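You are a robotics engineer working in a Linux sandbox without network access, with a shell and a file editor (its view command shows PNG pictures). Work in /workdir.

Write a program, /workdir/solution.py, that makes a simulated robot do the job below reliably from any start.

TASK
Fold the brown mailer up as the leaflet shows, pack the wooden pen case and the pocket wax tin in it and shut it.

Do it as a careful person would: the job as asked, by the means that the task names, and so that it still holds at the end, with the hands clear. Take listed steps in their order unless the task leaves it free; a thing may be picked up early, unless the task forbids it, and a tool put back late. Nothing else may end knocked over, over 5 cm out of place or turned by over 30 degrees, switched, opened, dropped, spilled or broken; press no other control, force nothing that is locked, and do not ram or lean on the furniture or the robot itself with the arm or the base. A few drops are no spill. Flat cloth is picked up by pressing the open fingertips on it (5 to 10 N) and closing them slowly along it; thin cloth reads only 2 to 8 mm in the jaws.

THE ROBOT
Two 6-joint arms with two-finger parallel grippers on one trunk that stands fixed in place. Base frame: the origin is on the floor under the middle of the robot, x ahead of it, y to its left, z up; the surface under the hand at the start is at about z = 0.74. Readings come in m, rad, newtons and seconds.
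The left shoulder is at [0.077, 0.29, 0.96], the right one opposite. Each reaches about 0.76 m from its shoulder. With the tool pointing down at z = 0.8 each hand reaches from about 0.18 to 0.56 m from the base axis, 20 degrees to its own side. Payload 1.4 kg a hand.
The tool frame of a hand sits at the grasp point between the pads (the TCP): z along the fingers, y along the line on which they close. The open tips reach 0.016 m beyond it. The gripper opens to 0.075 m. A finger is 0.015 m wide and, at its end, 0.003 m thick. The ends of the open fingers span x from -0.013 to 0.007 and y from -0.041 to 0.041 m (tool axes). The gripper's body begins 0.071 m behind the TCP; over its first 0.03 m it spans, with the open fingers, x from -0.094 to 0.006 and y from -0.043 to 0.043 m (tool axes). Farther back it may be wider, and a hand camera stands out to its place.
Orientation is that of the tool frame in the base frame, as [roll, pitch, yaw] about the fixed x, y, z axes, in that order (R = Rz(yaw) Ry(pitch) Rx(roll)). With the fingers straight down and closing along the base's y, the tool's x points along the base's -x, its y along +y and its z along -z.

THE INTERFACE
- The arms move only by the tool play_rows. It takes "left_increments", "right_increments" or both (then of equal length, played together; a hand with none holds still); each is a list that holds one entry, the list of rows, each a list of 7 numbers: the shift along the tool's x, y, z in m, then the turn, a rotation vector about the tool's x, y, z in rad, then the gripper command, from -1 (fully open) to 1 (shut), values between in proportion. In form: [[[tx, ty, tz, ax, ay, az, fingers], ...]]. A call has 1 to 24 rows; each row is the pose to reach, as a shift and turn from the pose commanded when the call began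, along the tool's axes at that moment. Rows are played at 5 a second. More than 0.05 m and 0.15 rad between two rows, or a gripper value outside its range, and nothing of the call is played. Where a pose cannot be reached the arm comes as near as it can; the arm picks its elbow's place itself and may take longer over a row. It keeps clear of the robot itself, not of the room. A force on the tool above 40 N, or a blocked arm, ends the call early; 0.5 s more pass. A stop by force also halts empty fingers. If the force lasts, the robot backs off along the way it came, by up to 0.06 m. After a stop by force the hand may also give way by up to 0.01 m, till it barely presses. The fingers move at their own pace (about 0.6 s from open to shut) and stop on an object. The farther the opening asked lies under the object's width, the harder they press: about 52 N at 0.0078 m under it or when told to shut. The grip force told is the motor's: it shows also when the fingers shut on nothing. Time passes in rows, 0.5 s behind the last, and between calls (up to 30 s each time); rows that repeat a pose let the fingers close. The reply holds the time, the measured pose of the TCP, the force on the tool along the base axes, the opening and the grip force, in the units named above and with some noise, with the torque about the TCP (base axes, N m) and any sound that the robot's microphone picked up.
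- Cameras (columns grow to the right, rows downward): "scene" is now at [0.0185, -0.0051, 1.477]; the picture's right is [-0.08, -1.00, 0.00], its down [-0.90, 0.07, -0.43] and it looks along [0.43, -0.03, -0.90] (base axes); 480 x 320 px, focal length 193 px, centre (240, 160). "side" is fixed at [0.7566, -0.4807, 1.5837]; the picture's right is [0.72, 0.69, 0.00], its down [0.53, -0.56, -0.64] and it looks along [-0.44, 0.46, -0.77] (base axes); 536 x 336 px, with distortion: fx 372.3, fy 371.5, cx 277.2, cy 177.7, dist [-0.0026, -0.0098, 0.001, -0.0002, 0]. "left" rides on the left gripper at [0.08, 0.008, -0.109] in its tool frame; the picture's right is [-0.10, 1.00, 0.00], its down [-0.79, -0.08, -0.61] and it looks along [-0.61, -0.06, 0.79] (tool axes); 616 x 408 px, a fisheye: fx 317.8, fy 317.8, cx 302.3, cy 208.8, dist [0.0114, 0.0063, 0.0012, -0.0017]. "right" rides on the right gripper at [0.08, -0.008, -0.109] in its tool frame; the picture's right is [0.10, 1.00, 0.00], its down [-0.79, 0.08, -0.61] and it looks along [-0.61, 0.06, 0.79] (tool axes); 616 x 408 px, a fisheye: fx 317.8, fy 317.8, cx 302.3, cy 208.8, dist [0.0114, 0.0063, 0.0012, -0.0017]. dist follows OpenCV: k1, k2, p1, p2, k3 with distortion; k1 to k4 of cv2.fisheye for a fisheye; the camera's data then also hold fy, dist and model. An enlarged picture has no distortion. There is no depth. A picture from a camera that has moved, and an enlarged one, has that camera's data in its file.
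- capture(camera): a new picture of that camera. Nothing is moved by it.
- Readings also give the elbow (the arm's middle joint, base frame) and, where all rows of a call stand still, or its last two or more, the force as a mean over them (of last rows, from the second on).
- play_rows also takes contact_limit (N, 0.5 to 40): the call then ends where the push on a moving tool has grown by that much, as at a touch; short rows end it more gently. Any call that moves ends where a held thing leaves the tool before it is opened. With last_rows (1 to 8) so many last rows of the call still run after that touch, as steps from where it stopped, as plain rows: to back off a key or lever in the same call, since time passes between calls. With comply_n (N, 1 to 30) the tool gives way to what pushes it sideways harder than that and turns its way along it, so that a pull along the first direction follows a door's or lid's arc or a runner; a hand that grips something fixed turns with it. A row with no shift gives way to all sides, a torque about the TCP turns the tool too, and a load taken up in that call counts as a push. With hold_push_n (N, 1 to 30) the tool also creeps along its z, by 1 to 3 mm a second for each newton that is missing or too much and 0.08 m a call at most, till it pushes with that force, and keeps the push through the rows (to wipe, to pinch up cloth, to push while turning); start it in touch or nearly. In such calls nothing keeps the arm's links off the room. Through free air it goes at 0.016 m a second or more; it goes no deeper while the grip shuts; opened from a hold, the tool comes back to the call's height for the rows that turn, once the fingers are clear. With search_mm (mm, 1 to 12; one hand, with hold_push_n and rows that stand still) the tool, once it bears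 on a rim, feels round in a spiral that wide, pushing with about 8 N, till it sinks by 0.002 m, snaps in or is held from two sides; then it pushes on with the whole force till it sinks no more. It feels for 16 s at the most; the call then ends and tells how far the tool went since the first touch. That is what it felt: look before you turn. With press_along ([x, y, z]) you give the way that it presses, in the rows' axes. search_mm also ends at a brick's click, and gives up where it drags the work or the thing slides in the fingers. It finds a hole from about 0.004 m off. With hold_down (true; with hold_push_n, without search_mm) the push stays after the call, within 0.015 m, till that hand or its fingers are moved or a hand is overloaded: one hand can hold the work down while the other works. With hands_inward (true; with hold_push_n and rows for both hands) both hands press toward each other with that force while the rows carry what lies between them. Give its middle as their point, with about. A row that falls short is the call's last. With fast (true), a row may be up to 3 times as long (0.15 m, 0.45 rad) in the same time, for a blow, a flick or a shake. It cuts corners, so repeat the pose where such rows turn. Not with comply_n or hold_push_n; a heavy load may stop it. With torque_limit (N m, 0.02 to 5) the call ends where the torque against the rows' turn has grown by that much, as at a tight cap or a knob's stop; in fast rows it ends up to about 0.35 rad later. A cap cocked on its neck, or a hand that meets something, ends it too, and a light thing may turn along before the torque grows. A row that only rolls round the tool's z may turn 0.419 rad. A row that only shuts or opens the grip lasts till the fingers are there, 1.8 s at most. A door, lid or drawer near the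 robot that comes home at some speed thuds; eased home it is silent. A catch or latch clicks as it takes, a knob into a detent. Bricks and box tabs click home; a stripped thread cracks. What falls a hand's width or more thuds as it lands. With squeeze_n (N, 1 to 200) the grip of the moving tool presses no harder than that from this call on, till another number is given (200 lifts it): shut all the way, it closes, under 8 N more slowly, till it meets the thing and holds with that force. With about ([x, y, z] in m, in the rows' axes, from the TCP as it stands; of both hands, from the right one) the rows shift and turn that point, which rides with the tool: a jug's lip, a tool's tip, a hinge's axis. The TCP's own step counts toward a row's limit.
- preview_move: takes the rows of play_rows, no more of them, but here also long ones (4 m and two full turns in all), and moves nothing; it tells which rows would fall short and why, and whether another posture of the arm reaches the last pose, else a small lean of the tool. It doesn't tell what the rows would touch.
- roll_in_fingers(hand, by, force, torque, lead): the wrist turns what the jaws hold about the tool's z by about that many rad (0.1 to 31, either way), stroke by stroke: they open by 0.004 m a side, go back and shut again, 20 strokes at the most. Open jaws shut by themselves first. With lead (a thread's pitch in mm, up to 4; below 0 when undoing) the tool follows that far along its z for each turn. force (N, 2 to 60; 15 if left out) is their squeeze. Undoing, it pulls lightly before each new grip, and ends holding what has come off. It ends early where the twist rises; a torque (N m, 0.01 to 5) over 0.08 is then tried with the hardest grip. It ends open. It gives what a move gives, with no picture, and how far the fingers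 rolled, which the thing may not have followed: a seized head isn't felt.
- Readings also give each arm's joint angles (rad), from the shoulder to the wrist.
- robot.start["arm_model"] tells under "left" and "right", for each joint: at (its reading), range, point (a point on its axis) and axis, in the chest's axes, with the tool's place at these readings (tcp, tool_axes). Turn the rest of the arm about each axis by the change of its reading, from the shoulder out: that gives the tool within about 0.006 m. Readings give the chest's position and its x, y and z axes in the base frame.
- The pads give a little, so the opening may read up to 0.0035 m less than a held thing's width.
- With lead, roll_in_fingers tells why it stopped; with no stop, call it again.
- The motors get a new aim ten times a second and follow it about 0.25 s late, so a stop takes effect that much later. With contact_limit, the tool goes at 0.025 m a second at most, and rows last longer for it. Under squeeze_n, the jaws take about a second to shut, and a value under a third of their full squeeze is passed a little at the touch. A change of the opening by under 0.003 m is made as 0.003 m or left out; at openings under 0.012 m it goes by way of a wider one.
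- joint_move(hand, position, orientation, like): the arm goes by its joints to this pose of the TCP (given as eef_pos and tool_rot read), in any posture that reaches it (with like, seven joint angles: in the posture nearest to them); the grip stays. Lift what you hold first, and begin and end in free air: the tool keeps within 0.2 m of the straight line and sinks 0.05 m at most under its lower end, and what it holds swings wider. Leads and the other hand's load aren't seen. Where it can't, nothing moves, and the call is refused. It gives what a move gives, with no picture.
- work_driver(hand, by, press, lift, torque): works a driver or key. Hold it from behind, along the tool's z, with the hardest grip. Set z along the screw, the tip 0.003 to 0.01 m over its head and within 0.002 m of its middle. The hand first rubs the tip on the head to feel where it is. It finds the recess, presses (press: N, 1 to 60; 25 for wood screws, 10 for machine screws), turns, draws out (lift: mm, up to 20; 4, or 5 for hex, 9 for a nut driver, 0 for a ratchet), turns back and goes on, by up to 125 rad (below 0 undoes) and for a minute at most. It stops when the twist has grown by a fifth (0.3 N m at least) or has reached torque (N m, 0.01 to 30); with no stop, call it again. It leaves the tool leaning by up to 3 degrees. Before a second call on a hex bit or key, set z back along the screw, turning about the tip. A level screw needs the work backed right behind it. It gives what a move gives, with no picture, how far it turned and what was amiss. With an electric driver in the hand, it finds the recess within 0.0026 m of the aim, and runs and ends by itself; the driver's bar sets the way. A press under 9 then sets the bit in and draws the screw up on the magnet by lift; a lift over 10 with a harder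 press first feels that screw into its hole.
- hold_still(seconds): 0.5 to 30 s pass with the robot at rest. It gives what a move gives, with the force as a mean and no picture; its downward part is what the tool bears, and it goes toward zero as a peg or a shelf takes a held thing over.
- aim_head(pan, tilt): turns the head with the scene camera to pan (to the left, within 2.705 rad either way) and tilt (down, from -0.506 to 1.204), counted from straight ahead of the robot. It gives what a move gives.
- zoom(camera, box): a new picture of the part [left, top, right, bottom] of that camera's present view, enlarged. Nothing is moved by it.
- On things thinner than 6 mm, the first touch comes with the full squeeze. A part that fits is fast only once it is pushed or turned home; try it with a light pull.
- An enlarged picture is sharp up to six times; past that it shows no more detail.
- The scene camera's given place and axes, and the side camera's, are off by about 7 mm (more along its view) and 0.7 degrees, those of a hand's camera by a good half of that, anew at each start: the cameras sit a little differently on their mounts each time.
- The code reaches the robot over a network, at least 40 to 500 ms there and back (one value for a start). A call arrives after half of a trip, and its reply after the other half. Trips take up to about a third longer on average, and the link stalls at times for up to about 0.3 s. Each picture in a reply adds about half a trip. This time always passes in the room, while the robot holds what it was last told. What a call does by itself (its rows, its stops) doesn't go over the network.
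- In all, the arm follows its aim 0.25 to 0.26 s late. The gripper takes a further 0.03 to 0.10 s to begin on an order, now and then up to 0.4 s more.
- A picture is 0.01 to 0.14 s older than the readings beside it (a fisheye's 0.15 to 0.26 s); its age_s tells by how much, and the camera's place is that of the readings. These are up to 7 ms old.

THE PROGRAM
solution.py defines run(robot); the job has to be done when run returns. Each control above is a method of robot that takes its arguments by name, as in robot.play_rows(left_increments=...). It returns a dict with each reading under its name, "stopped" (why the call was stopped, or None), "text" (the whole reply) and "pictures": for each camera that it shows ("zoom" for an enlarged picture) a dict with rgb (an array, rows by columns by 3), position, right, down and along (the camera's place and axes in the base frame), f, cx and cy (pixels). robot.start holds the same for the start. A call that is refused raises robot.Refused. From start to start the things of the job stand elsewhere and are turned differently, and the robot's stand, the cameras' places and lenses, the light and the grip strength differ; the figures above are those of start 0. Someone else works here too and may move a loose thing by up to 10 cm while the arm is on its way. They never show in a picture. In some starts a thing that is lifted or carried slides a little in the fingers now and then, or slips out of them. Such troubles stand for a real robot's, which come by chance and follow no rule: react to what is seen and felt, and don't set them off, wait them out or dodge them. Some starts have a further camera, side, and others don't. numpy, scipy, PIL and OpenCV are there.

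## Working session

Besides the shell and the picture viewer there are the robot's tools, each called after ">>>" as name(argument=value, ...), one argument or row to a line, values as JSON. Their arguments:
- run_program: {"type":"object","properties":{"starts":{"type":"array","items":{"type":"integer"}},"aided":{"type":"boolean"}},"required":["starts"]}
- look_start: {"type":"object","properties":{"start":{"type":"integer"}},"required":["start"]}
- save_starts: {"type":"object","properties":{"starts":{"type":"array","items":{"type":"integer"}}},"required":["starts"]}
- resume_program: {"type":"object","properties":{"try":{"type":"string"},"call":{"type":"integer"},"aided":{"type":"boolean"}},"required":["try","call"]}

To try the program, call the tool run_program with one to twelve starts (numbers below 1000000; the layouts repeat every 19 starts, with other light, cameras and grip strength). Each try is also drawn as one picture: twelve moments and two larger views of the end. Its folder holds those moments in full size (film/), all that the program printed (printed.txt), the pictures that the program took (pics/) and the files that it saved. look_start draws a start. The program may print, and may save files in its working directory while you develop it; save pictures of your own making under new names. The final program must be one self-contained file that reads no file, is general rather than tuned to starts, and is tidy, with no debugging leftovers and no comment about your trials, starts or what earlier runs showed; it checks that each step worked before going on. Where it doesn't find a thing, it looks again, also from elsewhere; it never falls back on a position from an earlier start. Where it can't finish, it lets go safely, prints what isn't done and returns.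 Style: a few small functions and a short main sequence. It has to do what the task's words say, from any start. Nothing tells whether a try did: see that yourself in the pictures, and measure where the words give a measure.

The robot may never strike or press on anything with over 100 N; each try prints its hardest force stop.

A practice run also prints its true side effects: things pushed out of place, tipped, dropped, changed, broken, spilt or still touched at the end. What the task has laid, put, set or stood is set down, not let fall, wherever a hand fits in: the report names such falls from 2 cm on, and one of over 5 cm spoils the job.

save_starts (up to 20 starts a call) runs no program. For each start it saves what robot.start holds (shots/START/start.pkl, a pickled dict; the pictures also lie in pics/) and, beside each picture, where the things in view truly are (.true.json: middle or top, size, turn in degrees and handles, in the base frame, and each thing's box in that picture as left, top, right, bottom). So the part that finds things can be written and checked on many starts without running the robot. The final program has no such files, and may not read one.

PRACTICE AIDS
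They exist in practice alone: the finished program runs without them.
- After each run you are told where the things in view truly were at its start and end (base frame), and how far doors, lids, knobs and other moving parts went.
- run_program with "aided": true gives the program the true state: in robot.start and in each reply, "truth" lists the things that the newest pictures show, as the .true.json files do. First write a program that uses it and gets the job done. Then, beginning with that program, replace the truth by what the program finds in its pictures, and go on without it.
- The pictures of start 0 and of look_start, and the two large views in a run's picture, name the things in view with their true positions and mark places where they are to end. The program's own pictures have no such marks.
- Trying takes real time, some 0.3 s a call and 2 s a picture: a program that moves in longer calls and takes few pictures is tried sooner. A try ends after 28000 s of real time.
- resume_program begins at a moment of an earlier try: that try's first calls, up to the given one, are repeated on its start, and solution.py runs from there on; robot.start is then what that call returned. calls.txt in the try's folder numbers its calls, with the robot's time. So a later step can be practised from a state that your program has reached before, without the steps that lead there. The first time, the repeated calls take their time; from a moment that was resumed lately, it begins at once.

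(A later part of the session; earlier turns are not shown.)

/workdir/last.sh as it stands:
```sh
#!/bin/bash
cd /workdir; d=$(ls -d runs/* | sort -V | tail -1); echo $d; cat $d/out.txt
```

>>> resume_program(
  try="runs/042_start1",
  call=255,
  aided=true,
)

```text
start 1: the program ran to its end; ended at 537 s after 27 calls; force stops 0; side effects: order box is still touched; picture: runs/043_start1/film.png
truly, at the start (base frame, m): brown mailer middle [0.46, -0.001, 0.741], turned -90.0 degrees; wooden pen case middle [0.541, -0.45, 0.749], turned -139.0 degrees; brown mailer inside top [0.464, -0.001, 0.743], turned -90.0 degrees; pocket wax tin middle [0.59, 0.239, 0.749], turned 50.0 degrees; brown mailer left inner wall middle [0.46, 0.197, 0.741], turned to 0.0 degrees (shut 90.0, open 0.0); brown mailer left wall top middle [0.46, 0.164, 0.741], turned to 0.0 degrees (shut 90.0, open 0.0); brown mailer left front ear middle [0.373, 0.121, 0.741], turned to -0.0 degrees (shut 90.0, open 0.0); brown mailer right inner wall middle [0.46, -0.2, 0.741], turned to 0.0 degrees (shut 90.0, open 0.0); brown mailer left outer wall middle [0.46, 0.13, 0.741], turned to -0.0 degrees (shut 90.0, open 0.0)
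truly, at the end (base frame, m): brown mailer middle [0.381, 0.006, 0.741], turned -88.0 degrees; wooden pen case middle [0.541, -0.45, 0.749], turned -139.0 degrees; brown mailer inside top [0.385, 0.006, 0.743], turned -88.0 degrees; pocket wax tin middle [0.59, 0.239, 0.749], turned 50.0 degrees; brown mailer right front ear middle [0.351, -0.094, 0.772], turned to 85.2 degrees (shut 90.0, open 0.0); brown mailer right back ear middle [0.416, -0.092, 0.77], turned to 85.6 degrees (shut 90.0, open 0.0); brown mailer front wall middle [0.323, 0.005, 0.772], turned to 88.0 degrees (shut 90.0, open 0.0); brown mailer back wall middle [0.438, 0.008, 0.772], turned to 91.0 degrees (shut 90.0, open 0.0); brown mailer right outer wall middle [0.385, -0.125, 0.742], turned to 0.7 degrees (shut 90.0, open 0.0); brown mailer right wall top middle [0.386, -0.159, 0.742], turned to -0.0 degrees (shut 90.0, open 0.0); brown mailer lid middle [0.456, 0.008, 0.855], turned to -20.4 degrees (shut 90.0, open 0.0); brown mailer right lid wing middle [0.46, -0.103, 0.856], turned to -1.3 degrees (shut 90.0, open 0.0); brown mailer left inner wall middle [0.379, 0.1, 0.772], turned to 86.5 degrees (shut 90.0, open 0.0); brown mailer left front ear middle [0.345, 0.103, 0.772], turned to 89.5 degrees (shut 90.0, open 0.0); brown mailer left outer wall middle [0.378, 0.107, 0.772], turned to 89.6 degrees (shut 90.0, open 0.0); brown mailer left back ear middle [0.41, 0.105, 0.77], turned to 89.5 degrees (shut 90.0, open 0.0)
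truly, parts that move: brown mailer left inner wall turns from 90 (shut) to 0 (open) degrees: 0 at the start, 0 to 110.6 on the way, 86.5 at the end; brown mailer left wall top turns from 90 (shut) to 0 (open) degrees: 0 at the start, 0 to 98.4 on the way, 92.8 at the end; brown mailer left front ear turns from 90 (shut) to 0 (open) degrees: -0 at the start, -0 to 90 on the way, 89.5 at the end; brown mailer right inner wall turns from 90 (shut) to 0 (open) degrees: 0 at the start, 0 to 0 on the way, -0 at the end; brown mailer left outer wall turns from 90 (shut) to 0 (open) degrees: -0 at the start, -0 to 90.4 on the way, 89.6 at the end; brown mailer right front ear turns from 90 (shut) to 0 (open) degrees: 85.3 at the start, 85.2 to 85.3 on the way, 85.2 at the end; brown mailer right back ear turns from 90 (shut) to 0 (open) degrees: 85.6 at the start, 85.6 to 85.6 on the way, 85.6 at the end; brown mailer front wall turns from 90 (shut) to 0 (open) degrees: 89 at the start, 86.4 to 89 on the way, 88 at the end
```

```bash
cd /workdir; ./last.sh | cut -c1-290
```

```text
runs/043_start1
260 pinched l -99,4,15 e -1,4,1 F 0,-2,0 w9 g16 li=111 box+0,+1,-1
261 press l -100,2,14 e -2,2,0 F 0,1,10 w9 g17  box+0,+1,-1
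262 press l -100,2,13 e -3,2,-1 F 1,0,18 w9 g18 li=105 lt=75 box+0,+1,-1
263 !! heard: click, click
263 KEYS {'heard': 'click, click'}
263 press l -102,-1,10 e -5,-1,-4 F -1,-2,25 w9 g20 li=100 lt=81 box+0,+1,-1
264 lean l -99,0,9 e -1,0,-5 F -6,-2,22 w10 g21  box+0,+1,-1
265 lean l -101,-1,8 e -3,-1,-6 F -10,-1,23 w14 g24  box+0,+1,-1
266 KEYS {'the left forearm leant on something, up to 11 N': ''}
266 lean l -101,-2,7 e -4,-2,-7 F -11,-3,20 w16 g23  box+0,+1,-1
267 KEYS {'the left forearm leant on something, up to 8 N': ''}
267 eased l -101,1,9 e -4,1,-5 F -5,1,-3 w16 g23  box+0,+1,-1
268 KEYS {'the left forearm leant on something, up to 7 N': ''}
268 straight l -99,0,9 e -2,0,-5 F 5,5,-1 w9 g15  box+0,+0,-0
269 open l -99,-1,9 e -2,-1,-5 F -1,0,0 w35 g0  box+0,+0,-0
270 away l -100,0,85 e -3,0,3 F 0,-2,-3 w35 g0  box+0,+0,-0
276 top l -98,0,65 e -2,-6,-2 F -2,-3,16 w0 g42 li=98 box+0,+0,-0
277 top l -98,-1,64 e -2,-6,-3 F -1,-3,24 w0 g43 li=86 lt=94 box+0,+0,-0
278 top l -100,-4,59 e -5,-10,-8 F -1,-3,28 w0 g42  box+0,+0,-0
279 top l -101,-5,58 e -6,-10,-9 F -2,-3,35 w0 g43  box+0,+0,-0
['time: 531.4', 'left_eef_pos: [0.3698, 0.1114, 0.8099]']
280 away l -90,0,140 e 5,-6,3 F 0,-1,-3 w0 g43  box+0,+0,-0
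li=86 rfe=85 lt~93 lfe=90 lo=90 rbe=86 lbe=90 front=88 back=91 lid=-20 tuck~16 box+0,+0,-0
STATE end call 282
```

```bash
cd /workdir; ls; ls src; wc -l src/*
```

```text
__pycache__
chk.py
dev.py
last.sh
mk.sh
mont.py
my
old
pics
pics.sh
runs
shots
solution.py
src
start0
t1.py
t2.py
box.py
calib.py
cam.py
dbg.py
e10.py
e11.py
e5.py
e6.py
e7.py
e8.py
e9.py
flat.py
fold.py
geo.py
kin.py
rig.py
   47 src/box.py
   49 src/calib.py
   28 src/cam.py
  107 src/dbg.py
   25 src/e10.py
   36 src/e11.py
   31 src/e5.py
   21 src/e6.py
   13 src/e7.py
   28 src/e8.py
   23 src/e9.py
   95 src/flat.py
  289 src/fold.py
   71 src/geo.py
   46 src/kin.py
  121 src/rig.py
 1030 total
```

```bash
cd /workdir; cat src/geo.py src/kin.py src/cam.py src/box.py
```

```text
"""Folds the mailer in the leaflet's order, packs the pen case and the tin, and shuts the lid.

Lengths are in mm and angles in degrees (joint angles in rad). The mailer's frame lies on the table under the middle
of its floor: X runs along the box to the right, Y from the front wall toward the lid, Z up.
"""
import cv2
import numpy as np
from scipy.optimize import least_squares
from scipy.spatial.transform import Rotation


# ---------------------------------------------------------------- geometry

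def unit(v):
    return np.asarray(v, float) / np.linalg.norm(v)


def rot(axis, deg):
    axis = np.eye(3)['xyz'.index(axis)] if isinstance(axis, str) else unit(axis)
    return cv2.Rodrigues(np.radians(deg) * axis)[0]


def rotvec(R):
    return Rotation.from_matrix(R).as_rotvec()


def pose(p=(0, 0, 0), R=np.eye(3)):
    T = np.eye(4)
    T[:3, :3], T[:3, 3] = R, p
    return T


def inv(T):
    return pose(-T[:3, :3].T @ T[:3, 3], T[:3, :3].T)


def apply(T, P):
    return np.asarray(P, float) @ T[:3, :3].T + T[:3, 3]


def about(point, axis, deg):
    R = rot(axis, deg)
    return pose(point - R @ point, R)


def nudge(x):
    return pose(x[:3], cv2.Rodrigues(np.radians(x[3:6]))[0])


def slide(x):
    return pose([x[0], x[1], 0], rot('z', x[2]))


def heading(T):
    return np.degrees(np.arctan2(T[1, 0], T[0, 0]))


def gap(A, B):
    return np.linalg.norm(B[:3, 3] - A[:3, 3]), np.degrees(np.linalg.norm(rotvec(A[:3, :3].T @ B[:3, :3])))


def between(A, B, u):
    turn = cv2.Rodrigues(u * rotvec(A[:3, :3].T @ B[:3, :3]))[0]
    return pose(A[:3, 3] + u * (B[:3, 3] - A[:3, 3]), A[:3, :3] @ turn)


def steps(A, B, mm, deg):
    """Poses from A (left out) to B that lie no farther apart than this."""
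    d, a = gap(A, B)
    n = int(max(d / mm, a / deg)) + 1
    return [between(A, B, (k + 1) / n) for k in range(n)]
# ---------------------------------------------------------------- the arms
# Hand poses are those of the fingertips: the tool frame, moved forward to the fingers' end.

SIDE = {'left': 1, 'right': -1}
TIP = pose([0, 0, 16])
Q_LOW = np.array([-2.583, -1.535, 0.035, -1.535, 0.035, -2.059])
Q_HIGH = np.array([3.019, 2.059, 3.054, 1.535, 3.106, 2.059])
FRICTION = np.array([7, 23, 16, 22, 22, 26]) / 1000
SAG = np.array([0, 3, 4, 0, 0, 0]) / 1000
STIFFNESS = np.array([80, 80, 80, 40, 10, 10]) * 1000


def joints(side, T):
    """Joint angles (elbow up) for the hand pose T; a pose beyond reach gives a stretched elbow."""
    R = T[:3, :3]
    w = T[:3, 3] - R @ [44, 0, 182.3] - [60, 300 * side, 960]
    swing = np.arctan2(w[1], w[0])
    back = rot('z', -np.degrees(swing))
    z = back @ R[:, 2]
    pitch, yaw = (np.arctan2(-z[2], z[0]) + np.pi / 2) % (2 * np.pi) - np.pi / 2, np.arcsin(np.clip(z[1], -1, 1))
    r, h = np.hypot(w[0], w[1]) - 20 - 74 * np.cos(pitch), w[2] + 74 * np.sin(pitch)
    a, b = 264, np.hypot(245, 60)
    d = np.clip(np.hypot(r, h), a - b + 0.01, a + b - 0.01)
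    upper = np.arctan2(h, r) + np.arccos((a * a + d * d - b * b) / (2 * a * d))
    fore = upper - np.pi + np.arccos((a * a + b * b - d * d) / (2 * a * b)) - np.arctan2(60, 245)
    y = (back.T @ rot('y', np.degrees(pitch)) @ rot('z', np.degrees(yaw))).T @ R[:, 1]
    return np.array([-side * swing, np.pi / 2 - upper, upper - fore, pitch + fore, np.pi / 2 + side * yaw,
                     -side * np.arctan2(y[2], y[1])])


def margin(side, T):
    """How far (rad) the pose stays from the joint limits and from the stretched elbow."""
    q = joints(side, T)
    return min((q - Q_LOW).min(), (Q_HIGH - q).min(), q[2] - 0.3)


def forward(side, q):
    """Hand pose and its 6 x 6 Jacobian at these joint angles."""
    points = np.array([[60, 0, 0], [80, 0, 0], [80, 0, 264], [325, 0, 324], [399, 0, 324], [434, 0, 324]])
    axes = np.array([[0, 0, -side], [0, 1, 0], [0, 1, 0], [0, 1, 0], [0, 0, side], [-side, 0, 0]])
    T, lines = pose([0, 300 * side, 960]), []
    for p, a, turn in zip(points, axes, np.degrees(q) - [0, 0, 90, 0, 90, 0]):
        lines.append((apply(T, p), T[:3, :3] @ a))
        T = T @ about(p, a, turn)
    T = T @ pose([581.3, 0, 280], rot('y', 90))
    return T, np.array([[*np.cross(a, T[:3, 3] - p), *a] for p, a in lines]).T
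# ---------------------------------------------------------------- pictures

class View:
    """One picture with its camera: T is the camera's pose (x right, y down, z along)."""

    def __init__(self, pic):
        self.rgb = np.asarray(pic['rgb'], np.float32)
        axes = Rotation.from_matrix(np.array([pic['right'], pic['down'], pic['along']]).T).as_matrix()
        self.T = pose(np.array(pic['position']) * 1000, axes)
        self.f = np.array([pic['f'], pic.get('fy', pic['f'])])
        self.c = np.array([pic['cx'], pic['cy']]) - 0.5
        self.k = np.array(pic['dist']) if pic.get('model') == 'fisheye' else None

    def pixels(self, P, T=None):
        q = apply(inv(self.T if T is None else T), P)
        if self.k is None:
            return self.c + self.f * q[..., :2] / np.maximum(q[..., 2:], 1)
        r = np.linalg.norm(q[..., :2], axis=-1, keepdims=True) + 1e-9
        a = np.arctan2(r, q[..., 2:])
        return self.c + self.f * q[..., :2] / r * a * np.polyval([*self.k[::-1], 1], a * a)

    def inside(self, uv, rim=2):
        h, w = self.rgb.shape[:2]
        return (uv[..., 0] > rim) & (uv[..., 0] < w - 1 - rim) & (uv[..., 1] > rim) & (uv[..., 1] < h - 1 - rim)

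    def sample(self, uv):
        uv = uv.astype(np.float32)
        return cv2.remap(self.rgb, uv[..., 0], uv[..., 1], cv2.INTER_LINEAR, borderMode=cv2.BORDER_REPLICATE)
# ---------------------------------------------------------------- the mailer

TABLE = 740
# Right half of the flat blank's outline.
HALF = np.array([(0, -108.5), (5, -110), (9, -114), (10.5, -119), (98.5, -119), (98.5, -117.3), (126.5, -115.4),
                 (151.6, -101), (151.5, -64), (148.5, -60.5), (151, -59), (163, -59), (163, -55), (228.6, -52),
                 (228.6, 52), (163, 55), (163, 59), (151, 59), (148.5, 60.5), (151.5, 64), (151.5, 101), (126.5, 115.3),
                 (98.5, 117.3), (98.5, 120), (91, 120), (91, 122), (97, 123), (108, 128), (119.8, 138.2),
                 (130.7, 153.2), (142, 169.3), (142, 207), (91, 224.6), (91, 232), (85.3, 232), (85.3, 267),
                 (83.8, 274.5), (79.5, 281), (73, 285.5), (65.3, 287), (0, 287)])
OUTLINE = np.r_[HALF, HALF[-2:0:-1] * [-1, 1]]


def both_halves(half):
    return half + [(-x, y) for x, y in half[::-1]]


def make_panels():
    """Each panel's parent, a point on its crease, the crease's axis and its convex outline in the flat blank."""
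    ear = [(97.3, 60.5), (148.5, 60.5), (151.5, 64), (151.5, 101), (126.5, 115.3), (97.3, 117.3)]
    panels = {'floor': (None, 0, 0, both_halves([(100.7, -57.5), (100.7, 57.5)])),
              'front': ('floor', (0, -57.5), (-1, 0), both_halves([(98.5, -119), (98.5, -57.5)])),
              'back': ('floor', (0, 57.5), (1, 0), both_halves([(98.5, 57.5), (98.5, 119)])),
              'lid': ('back', (0, 118.6), (1, 0), both_halves([(91, 118.6), (91, 231)])),
              'tuck': ('lid', (0, 230), (1, 0), both_halves([(85.3, 230), (85.3, 267), (83.8, 274.5), (79.5, 281),
                                                             (73, 285.5), (65.3, 287)]))}
    for end, u in (('left', -1), ('right', 1)):
        for name, parent, shape in (
                ('front ear', 'front', [(x, -y) for x, y in ear]), ('back ear', 'back', ear),
                ('outer', 'floor', [(100.7, -59), (162.5, -59), (162.5, 59), (100.7, 59)]),
                ('top', end + ' outer', [(161.8, -55), (168.8, -55), (168.8, 55), (161.8, 55)]),
                ('inner', end + ' top', [(168.8, -55), (228.6, -52), (228.6, 52), (168.8, 55)]),
                ('wing', 'lid', [(89.5, 122), (97, 123), (108, 128), (119.8, 138.2), (142, 169.3), (142, 207),
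                                 (89.5, 225)])):
            panels[f'{end} {name}'] = parent, (u * shape[0][0], 0), (0, -u), [(u * x, y) for x, y in shape]
    return panels


PANELS = make_panels()


def folded(name, angles):
    """Where the creases' angles put this panel: from the flat blank's coordinates to the mailer's frame."""
    parent, point, axis, _ = PANELS[name]
    if parent is None:
        return np.eye(4)
    return folded(parent, angles) @ about(np.array([*point, 1.5]), [*axis, 0], angles.get(name, 0))
```

```bash
cd /workdir; cat src/rig.py src/calib.py src/flat.py
```

```text
# ---------------------------------------------------------------- moving the arms

class Trouble(Exception):
    """A step did not go as it should."""


class Arm:
    """One arm: where it is meant to be (aim), and the command that gets a soft arm with friction there."""

    def __init__(self, name, reply):
        self.name, self.side, self.u = name, SIDE[name], -SIDE[name]
        self.zero, self.mount, self.width = np.zeros(6), np.eye(4), 75
        self.note(reply)
        self.restart()

    def restart(self):
        self.lead, self.trim = np.zeros((2, 6))
        self.force, self.point = np.zeros((2, 3))
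        self.cmd, self.aim, self.q = self.read, self.now(), self.joints_now()

    def note(self, reply):
        R = Rotation.from_euler('xyz', reply[self.name + '_tool_rot']).as_matrix()
        self.read = pose(np.array(reply[self.name + '_eef_pos']) * 1000, R) @ TIP
        self.opening = reply[self.name + '_width'] * 1000

    def joints_now(self):
        return joints(self.side, self.read) + self.zero

    def now(self):
        return forward(self.side, self.joints_now())[0]

    def commands(self, T, force=None, width=None):
        """The rows (pose, width) that take the hand to T, pushing with its force and leaning into each joint's
        friction."""
        self.force = self.force if force is None else force
        self.width = self.width if width is None else width
        q = joints(self.side, T)
        q += forward(self.side, q)[1].T @ np.r_[self.force, np.cross(T[:3, :3] @ self.point, self.force)] / STIFFNESS
        lead = np.clip(self.lead + (q - self.q) / 0.002, -1, 1)
        self.trim *= np.clip(1 - abs(lead - self.lead) / 2, 0, 1) * np.exp(-abs(q - self.q) / 0.5)
        start = self.cmd
        self.cmd = forward(self.side, q - self.zero + lead * FRICTION - SAG + self.trim)[0]
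        self.aim, self.q, self.lead = T, q, lead
        return [(T @ TIP, self.width) for T in steps(start @ inv(TIP), self.cmd @ inv(TIP), 49, 8.5)]

    def line(self, *goals, pace=35):
        """Poses from the present aim through the goals, a row apart."""
        return [T for A, B in zip([self.aim, *goals], goals) for T in steps(A, B, pace, min(pace / 2.2, 7.5))]

    def miss(self):
        """How far the worse fingertip is from its aim."""
        tips = [[0, 20, 0], [0, -20, 0], [0, 0, -30]]
        return np.linalg.norm(apply(self.now(), tips) - apply(self.aim, tips), axis=1).max()

    def correct(self):
        error = joints(self.side, self.aim) - self.joints_now()
        off = abs(error) > [0.002, 0.002, 0.002, 0.003, 0.004, 0.008]
        short = off & (error * self.lead > 0)
        self.trim = np.where(short, self.trim + error, np.where(off, 0, self.trim)).clip(-0.09, 0.09)
        self.lead = np.where(off, np.sign(error), self.lead)


class Rig:
    """The robot, with what is known of the mailer: its pose (box) and the angles of its creases."""

    def __init__(self, robot):
        self.robot = robot
        self.left, self.right = self.arms = [Arm(name, robot.start) for name in SIDE]
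        self.box, self.angles = np.eye(4), {}

    def call(self, control, **arguments):
        reply = getattr(self.robot, control)(**arguments)
        for arm in self.arms:
            if arm.name + '_eef_pos' in reply:
                arm.note(reply)
        return reply

    def other(self, arm):
        return self.left if arm is self.right else self.right

    def play(self, paths, **options):
        """Plays one path for each arm, together. A path's entries are poses, or (pose, force, width)."""
        rows = {arm: [(arm.cmd, arm.width)] for arm in paths}
        for i in range(max(map(len, paths.values()))):
            entries = {arm: path[min(i, len(path) - 1)] for arm, path in paths.items()}
            parts = {arm: arm.commands(*e) if isinstance(e, tuple) else arm.commands(e) for arm, e in entries.items()}
            n = max(map(len, parts.values()))
            for arm, part in parts.items():
                rows[arm] += (part + part[-1:] * n)[:n]
        for i in range(0, max(map(len, rows.values())) - 1, 24):
            increments = {}
            for arm, poses in rows.items():
                moves = [(TIP @ inv(poses[i][0]) @ T @ inv(TIP), width) for T, width in poses[i + 1:i + 25]]
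                increments[arm.name + '_increments'] = [
                    [np.r_[T[:3, 3] / 1000, rotvec(T[:3, :3]), 1 - width / 37.5].tolist() for T, width in moves]]
            reply = self.call('play_rows', **increments, **options)
            if reply['stopped'] or 'out of reach' in reply['text']:
                for arm in paths:
                    arm.restart()
                raise Trouble(reply['stopped'] or 'a pose was out of reach')

    def go(self, arm, *goals, pace=35, width=None, **options):
        arm.width = arm.width if width is None else width
        self.play({arm: arm.line(*goals, pace=pace)}, **options)

    def settle(self, arm, within=1.5, tries=3):
        for _ in range(tries):
            if arm.miss() > within:
                arm.correct()
                self.play({arm: [arm.aim] * 2})

    def grip(self, arm, width, force=200):
        self.go(arm, arm.aim, width=width, squeeze_n=force)

    def press(self, arm, newtons, point=(0, 0, 0)):
        arm.force, arm.point = np.array([0, 0, -newtons], float), np.array(point, float)
        self.play({arm: [arm.aim] * 2})

    def at(self, p, R, tip=(0, 0, 0)):
        """The hand pose with this point of the hand at p; p and R are in the mailer's frame."""
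        return self.box @ pose(p, R) @ pose(-np.array(tip))
# ---------------------------------------------------------------- learning where the hands truly are

DOWN = np.diag([-1.0, 1.0, -1.0])


def survey_poses(side, centre):
    x, y = np.clip(centre[0], 330, 400), side * np.clip(side * centre[1], -40, 120)
    table = [(0, 50, 900, 0, 0, 0), (0, 140, 840, -90, 0, 0), (0, 40, 830, -90, -40, 0), (30, 20, 830, -30, -15, -25),
             (-20, 80, 830, 0, -45, 0), (-10, 100, 840, 45, 0, 0), (-20, 120, 840, -45, 20, 0), (-30, 20, 830, -60, 0, 15)]
    return [pose([x + dx, y + side * dy, z], rot('y', pitch) @ rot('x', side * roll) @ rot('z', side * yaw) @ DOWN) @ TIP
            for dx, dy, z, yaw, roll, pitch in table]


def survey(rig, arm):
    """Pictures of the flat blank from several postures: what the joints read and where the camera truly was."""
    shots, tips, drift = [], [], np.eye(4)
    for T in survey_poses(arm.side, rig.box[:3, 3]):
        if margin(arm.side, T) < 0.08:
            continue
        rig.go(arm, T, T, pace=42)
        view = View(rig.call('capture', camera=arm.name)['pictures'][arm.name])
        camera, information, count = fit_rim(view, inv(rig.box) @ drift @ view.T, (40, 25, 12, 6, 3, 3))
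        tips.append([tip_pixel(view.rgb.mean(2), p) for p in view.pixels(apply(arm.read, TIPS))])
        if count > 70:
            drift = rig.box @ camera @ inv(view.T)
            shots.append((joints(arm.side, arm.read), camera, np.linalg.inv(information)))
    return shots, np.median(tips, 0), view, inv(arm.read) @ view.T


def calibrate(rig, surveys):
    """Finds the joints' zero errors, the cameras' mounts and the blank's pose that explain both surveys."""
    def residuals(x):
        box, out = rig.box @ slide(x[:3]), []
        for arm, (shots, tips, view, mount), p in zip(rig.arms, surveys, x[3:].reshape(2, 12)):
            mount = mount @ nudge(p[6:])
            for q, camera, spread in shots:
                E = inv(box @ camera) @ forward(arm.side, q + np.radians(p[:6]))[0] @ mount
                root = np.linalg.cholesky(spread + np.diag([1] * 3 + [0.3] * 3) ** 2)
                out += list(np.linalg.solve(root, np.r_[E[:3, 3], np.degrees(rotvec(E[:3, :3]))]))
            out += list((view.pixels(TIPS, mount) - tips).ravel() / 0.5)
            out += list(p / np.repeat([1.5, 4, 0.8], [6, 3, 3]))
        return np.array(out)

    x = least_squares(residuals, np.zeros(27), loss='soft_l1', f_scale=2).x
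    rig.box = rig.box @ slide(x[:3])
    for arm, p in zip(rig.arms, x[3:].reshape(2, 12)):
        arm.zero, arm.mount = np.radians(p[:6]), nudge(p[6:])
        arm.q = arm.q + arm.zero
        arm.aim = forward(arm.side, arm.q)[0]
# ---------------------------------------------------------------- finding the flat blank

def along_outline(poly, step=4):
    """Points along a closed polygon and its outward normals there."""
    P, N = [], []
    for a, b in zip(poly, np.roll(poly, -1, 0)):
        length = np.linalg.norm(b - a)
        for u in np.arange(3, length - 2, step) if length > 7 else []:
            P.append([*(a + u * (b - a) / length), 2.8])
            N.append([(b - a)[1] / length, (a - b)[0] / length, 0])
    return np.array(P), np.array(N)


RIM, RIM_OUT = along_outline(OUTLINE)


def rim_edges(view, T, reach):
    """Where brown card meets grey table near each point of the outline, seen from the camera pose T."""
    uv = view.pixels(RIM, T)
    t = view.pixels(RIM + np.cross(RIM_OUT, [0, 0, 1]), T) - uv
    t /= np.linalg.norm(t, axis=1, keepdims=True) + 1e-9
    n = t[:, ::-1] * [1, -1]
    n *= np.sign(((view.pixels(RIM + RIM_OUT, T) - uv) * n).sum(1))[:, None]
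    s = np.arange(-reach - 4, reach + 8.1, 0.5)
    c = sum(view.sample(uv[:, None] + s[None, :, None] * n[:, None] + k * t[:, None]) for k in (-1, 0, 1)) / 3
    warm = c[..., 0] - c[..., 2]
    drop = (warm[:, 6:-18] - warm[:, 10:-14]) * (c[:, 24:, 2] > 1.15 * c[:, :-24, 2])
    k, i = np.clip(drop.argmax(1), 1, drop.shape[1] - 2), np.arange(len(uv))
    a, b, c = drop[i, k - 1], drop[i, k], drop[i, k + 1]
    shift = s[8:-16][k] + 0.5 * np.clip((a - c) / (2 * (a - 2 * b + c) - 1e-6), -1, 1)
    return uv + shift[:, None] * n, n, view.inside(uv, 4) & (b > 8)


def fit_rim(view, T, reaches, free=nudge, size=6):
    """Camera pose in the flat blank's frame, its information matrix and the number of edge points that agree."""
    for reach in reaches:
        e, n, ok = rim_edges(view, T, reach)
        if ok.sum() < 20:
            return T, np.eye(size), 0
        step = (lambda x: T @ free(x)) if size == 6 else (lambda x: free(x) @ T)
        r = least_squares(lambda x: ((view.pixels(RIM[ok], step(x)) - e[ok]) * n[ok]).sum(1), np.zeros(size),
                          loss='cauchy', f_scale=max(reach / 6, 0.5), x_scale='jac', max_nfev=25)
        T = step(r.x)
    return T, r.jac.T @ r.jac, int((abs(r.fun) < 1).sum())


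def top_view(view, z, cell, x=(50, 850), y=(-650, 650)):
    """The picture laid on a level plane (rows along x, columns along y), the grid, and which cells it shows."""
    X, Y = np.meshgrid(np.arange(*x, cell), np.arange(*y, cell), indexing='ij')
    P = np.stack([X, Y, np.full(X.shape, z)], -1)
    uv, eye = view.pixels(P), view.T[:3, 3]
    clear = eye[0] + (X - eye[0]) * (eye[2] - 890) / (eye[2] - z) > 165
    return view.sample(uv), P, view.inside(uv) & (clear | (eye[2] < 1300))


def table_tint(rgb, P, seen):
    """Log colour ratios (red to blue, green to blue) of the grey table."""
    c = np.log(rgb[seen & (abs(P[..., 0] - 420) < 200) & (abs(P[..., 1]) < 420)] + 4)
    c = c[c[:, 2] > np.percentile(c[:, 2], 45)]
    return np.median(c[:, :2] - c[:, 2:], 0)


def find_blank(view):
    """Pose of the flat blank in a head picture and how well its shape matches (0 to 1)."""
    cell = 5
    rgb, P, seen = top_view(view, TABLE + 3, cell)
    c = np.log(rgb + 4)
    brown = np.clip((c[..., 0] - c[..., 2] - table_tint(rgb, P, seen)[0] - 0.27) / 0.12, -1, 1) * seen
    brown = cv2.copyMakeBorder(brown.astype(np.float32), 64, 64, 64, 64, cv2.BORDER_CONSTANT)
    best = (-1,)
    for deg in range(0, 360, 3):
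        shape = np.zeros((129, 129), np.uint8)
        cv2.fillPoly(shape, [np.round((OUTLINE @ rot('z', deg)[:2, :2].T / cell + 64)[:, ::-1] * 8).astype(np.int32)], 1, shift=3)
        ring = cv2.dilate(shape, np.ones((11, 11), np.uint8)) - shape
        score = cv2.matchTemplate(brown, (shape / shape.sum() - ring / ring.sum()).astype(np.float32) / 2, cv2.TM_CCORR)
        i = np.unravel_index(score.argmax(), score.shape)
        best = max(best, (score[i], deg, i))
    M = pose([*P[best[2]][:2], TABLE], rot('z', best[1]))
    T = fit_rim(view, inv(M) @ view.T, (8, 4, 3), slide, 3)[0]
    return view.T @ inv(T), float(best[0])


def tip_pixel(grey, guess):
    """The end of the dark finger that stands up into the picture near this pixel."""
    u0, v0 = np.round(guess).astype(int) - 24
    crop = cv2.resize(cv2.GaussianBlur(grey[v0:v0 + 60, u0:u0 + 48], (0, 0), 0.6), None, fx=4, fy=4, interpolation=cv2.INTER_CUBIC)
    labels = cv2.connectedComponents((crop < (np.percentile(crop[-40:], 10) + np.median(crop[:100])) / 2).astype(np.uint8))[1]
    ys, xs = np.nonzero(labels == np.bincount(labels[-20:].ravel(), minlength=2)[1:].argmax() + 1)
    if len(ys) < 50:
        return guess
    top = np.sort(ys)[12]
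    return np.array([u0 + (xs[ys < top + 20].mean() + 0.5) / 4 - 0.5, v0 + (top + 0.5) / 4 - 0.5])


TIPS = np.array([[5.5, -39.2, -0.5], [5.5, 39.2, -0.5]])
```

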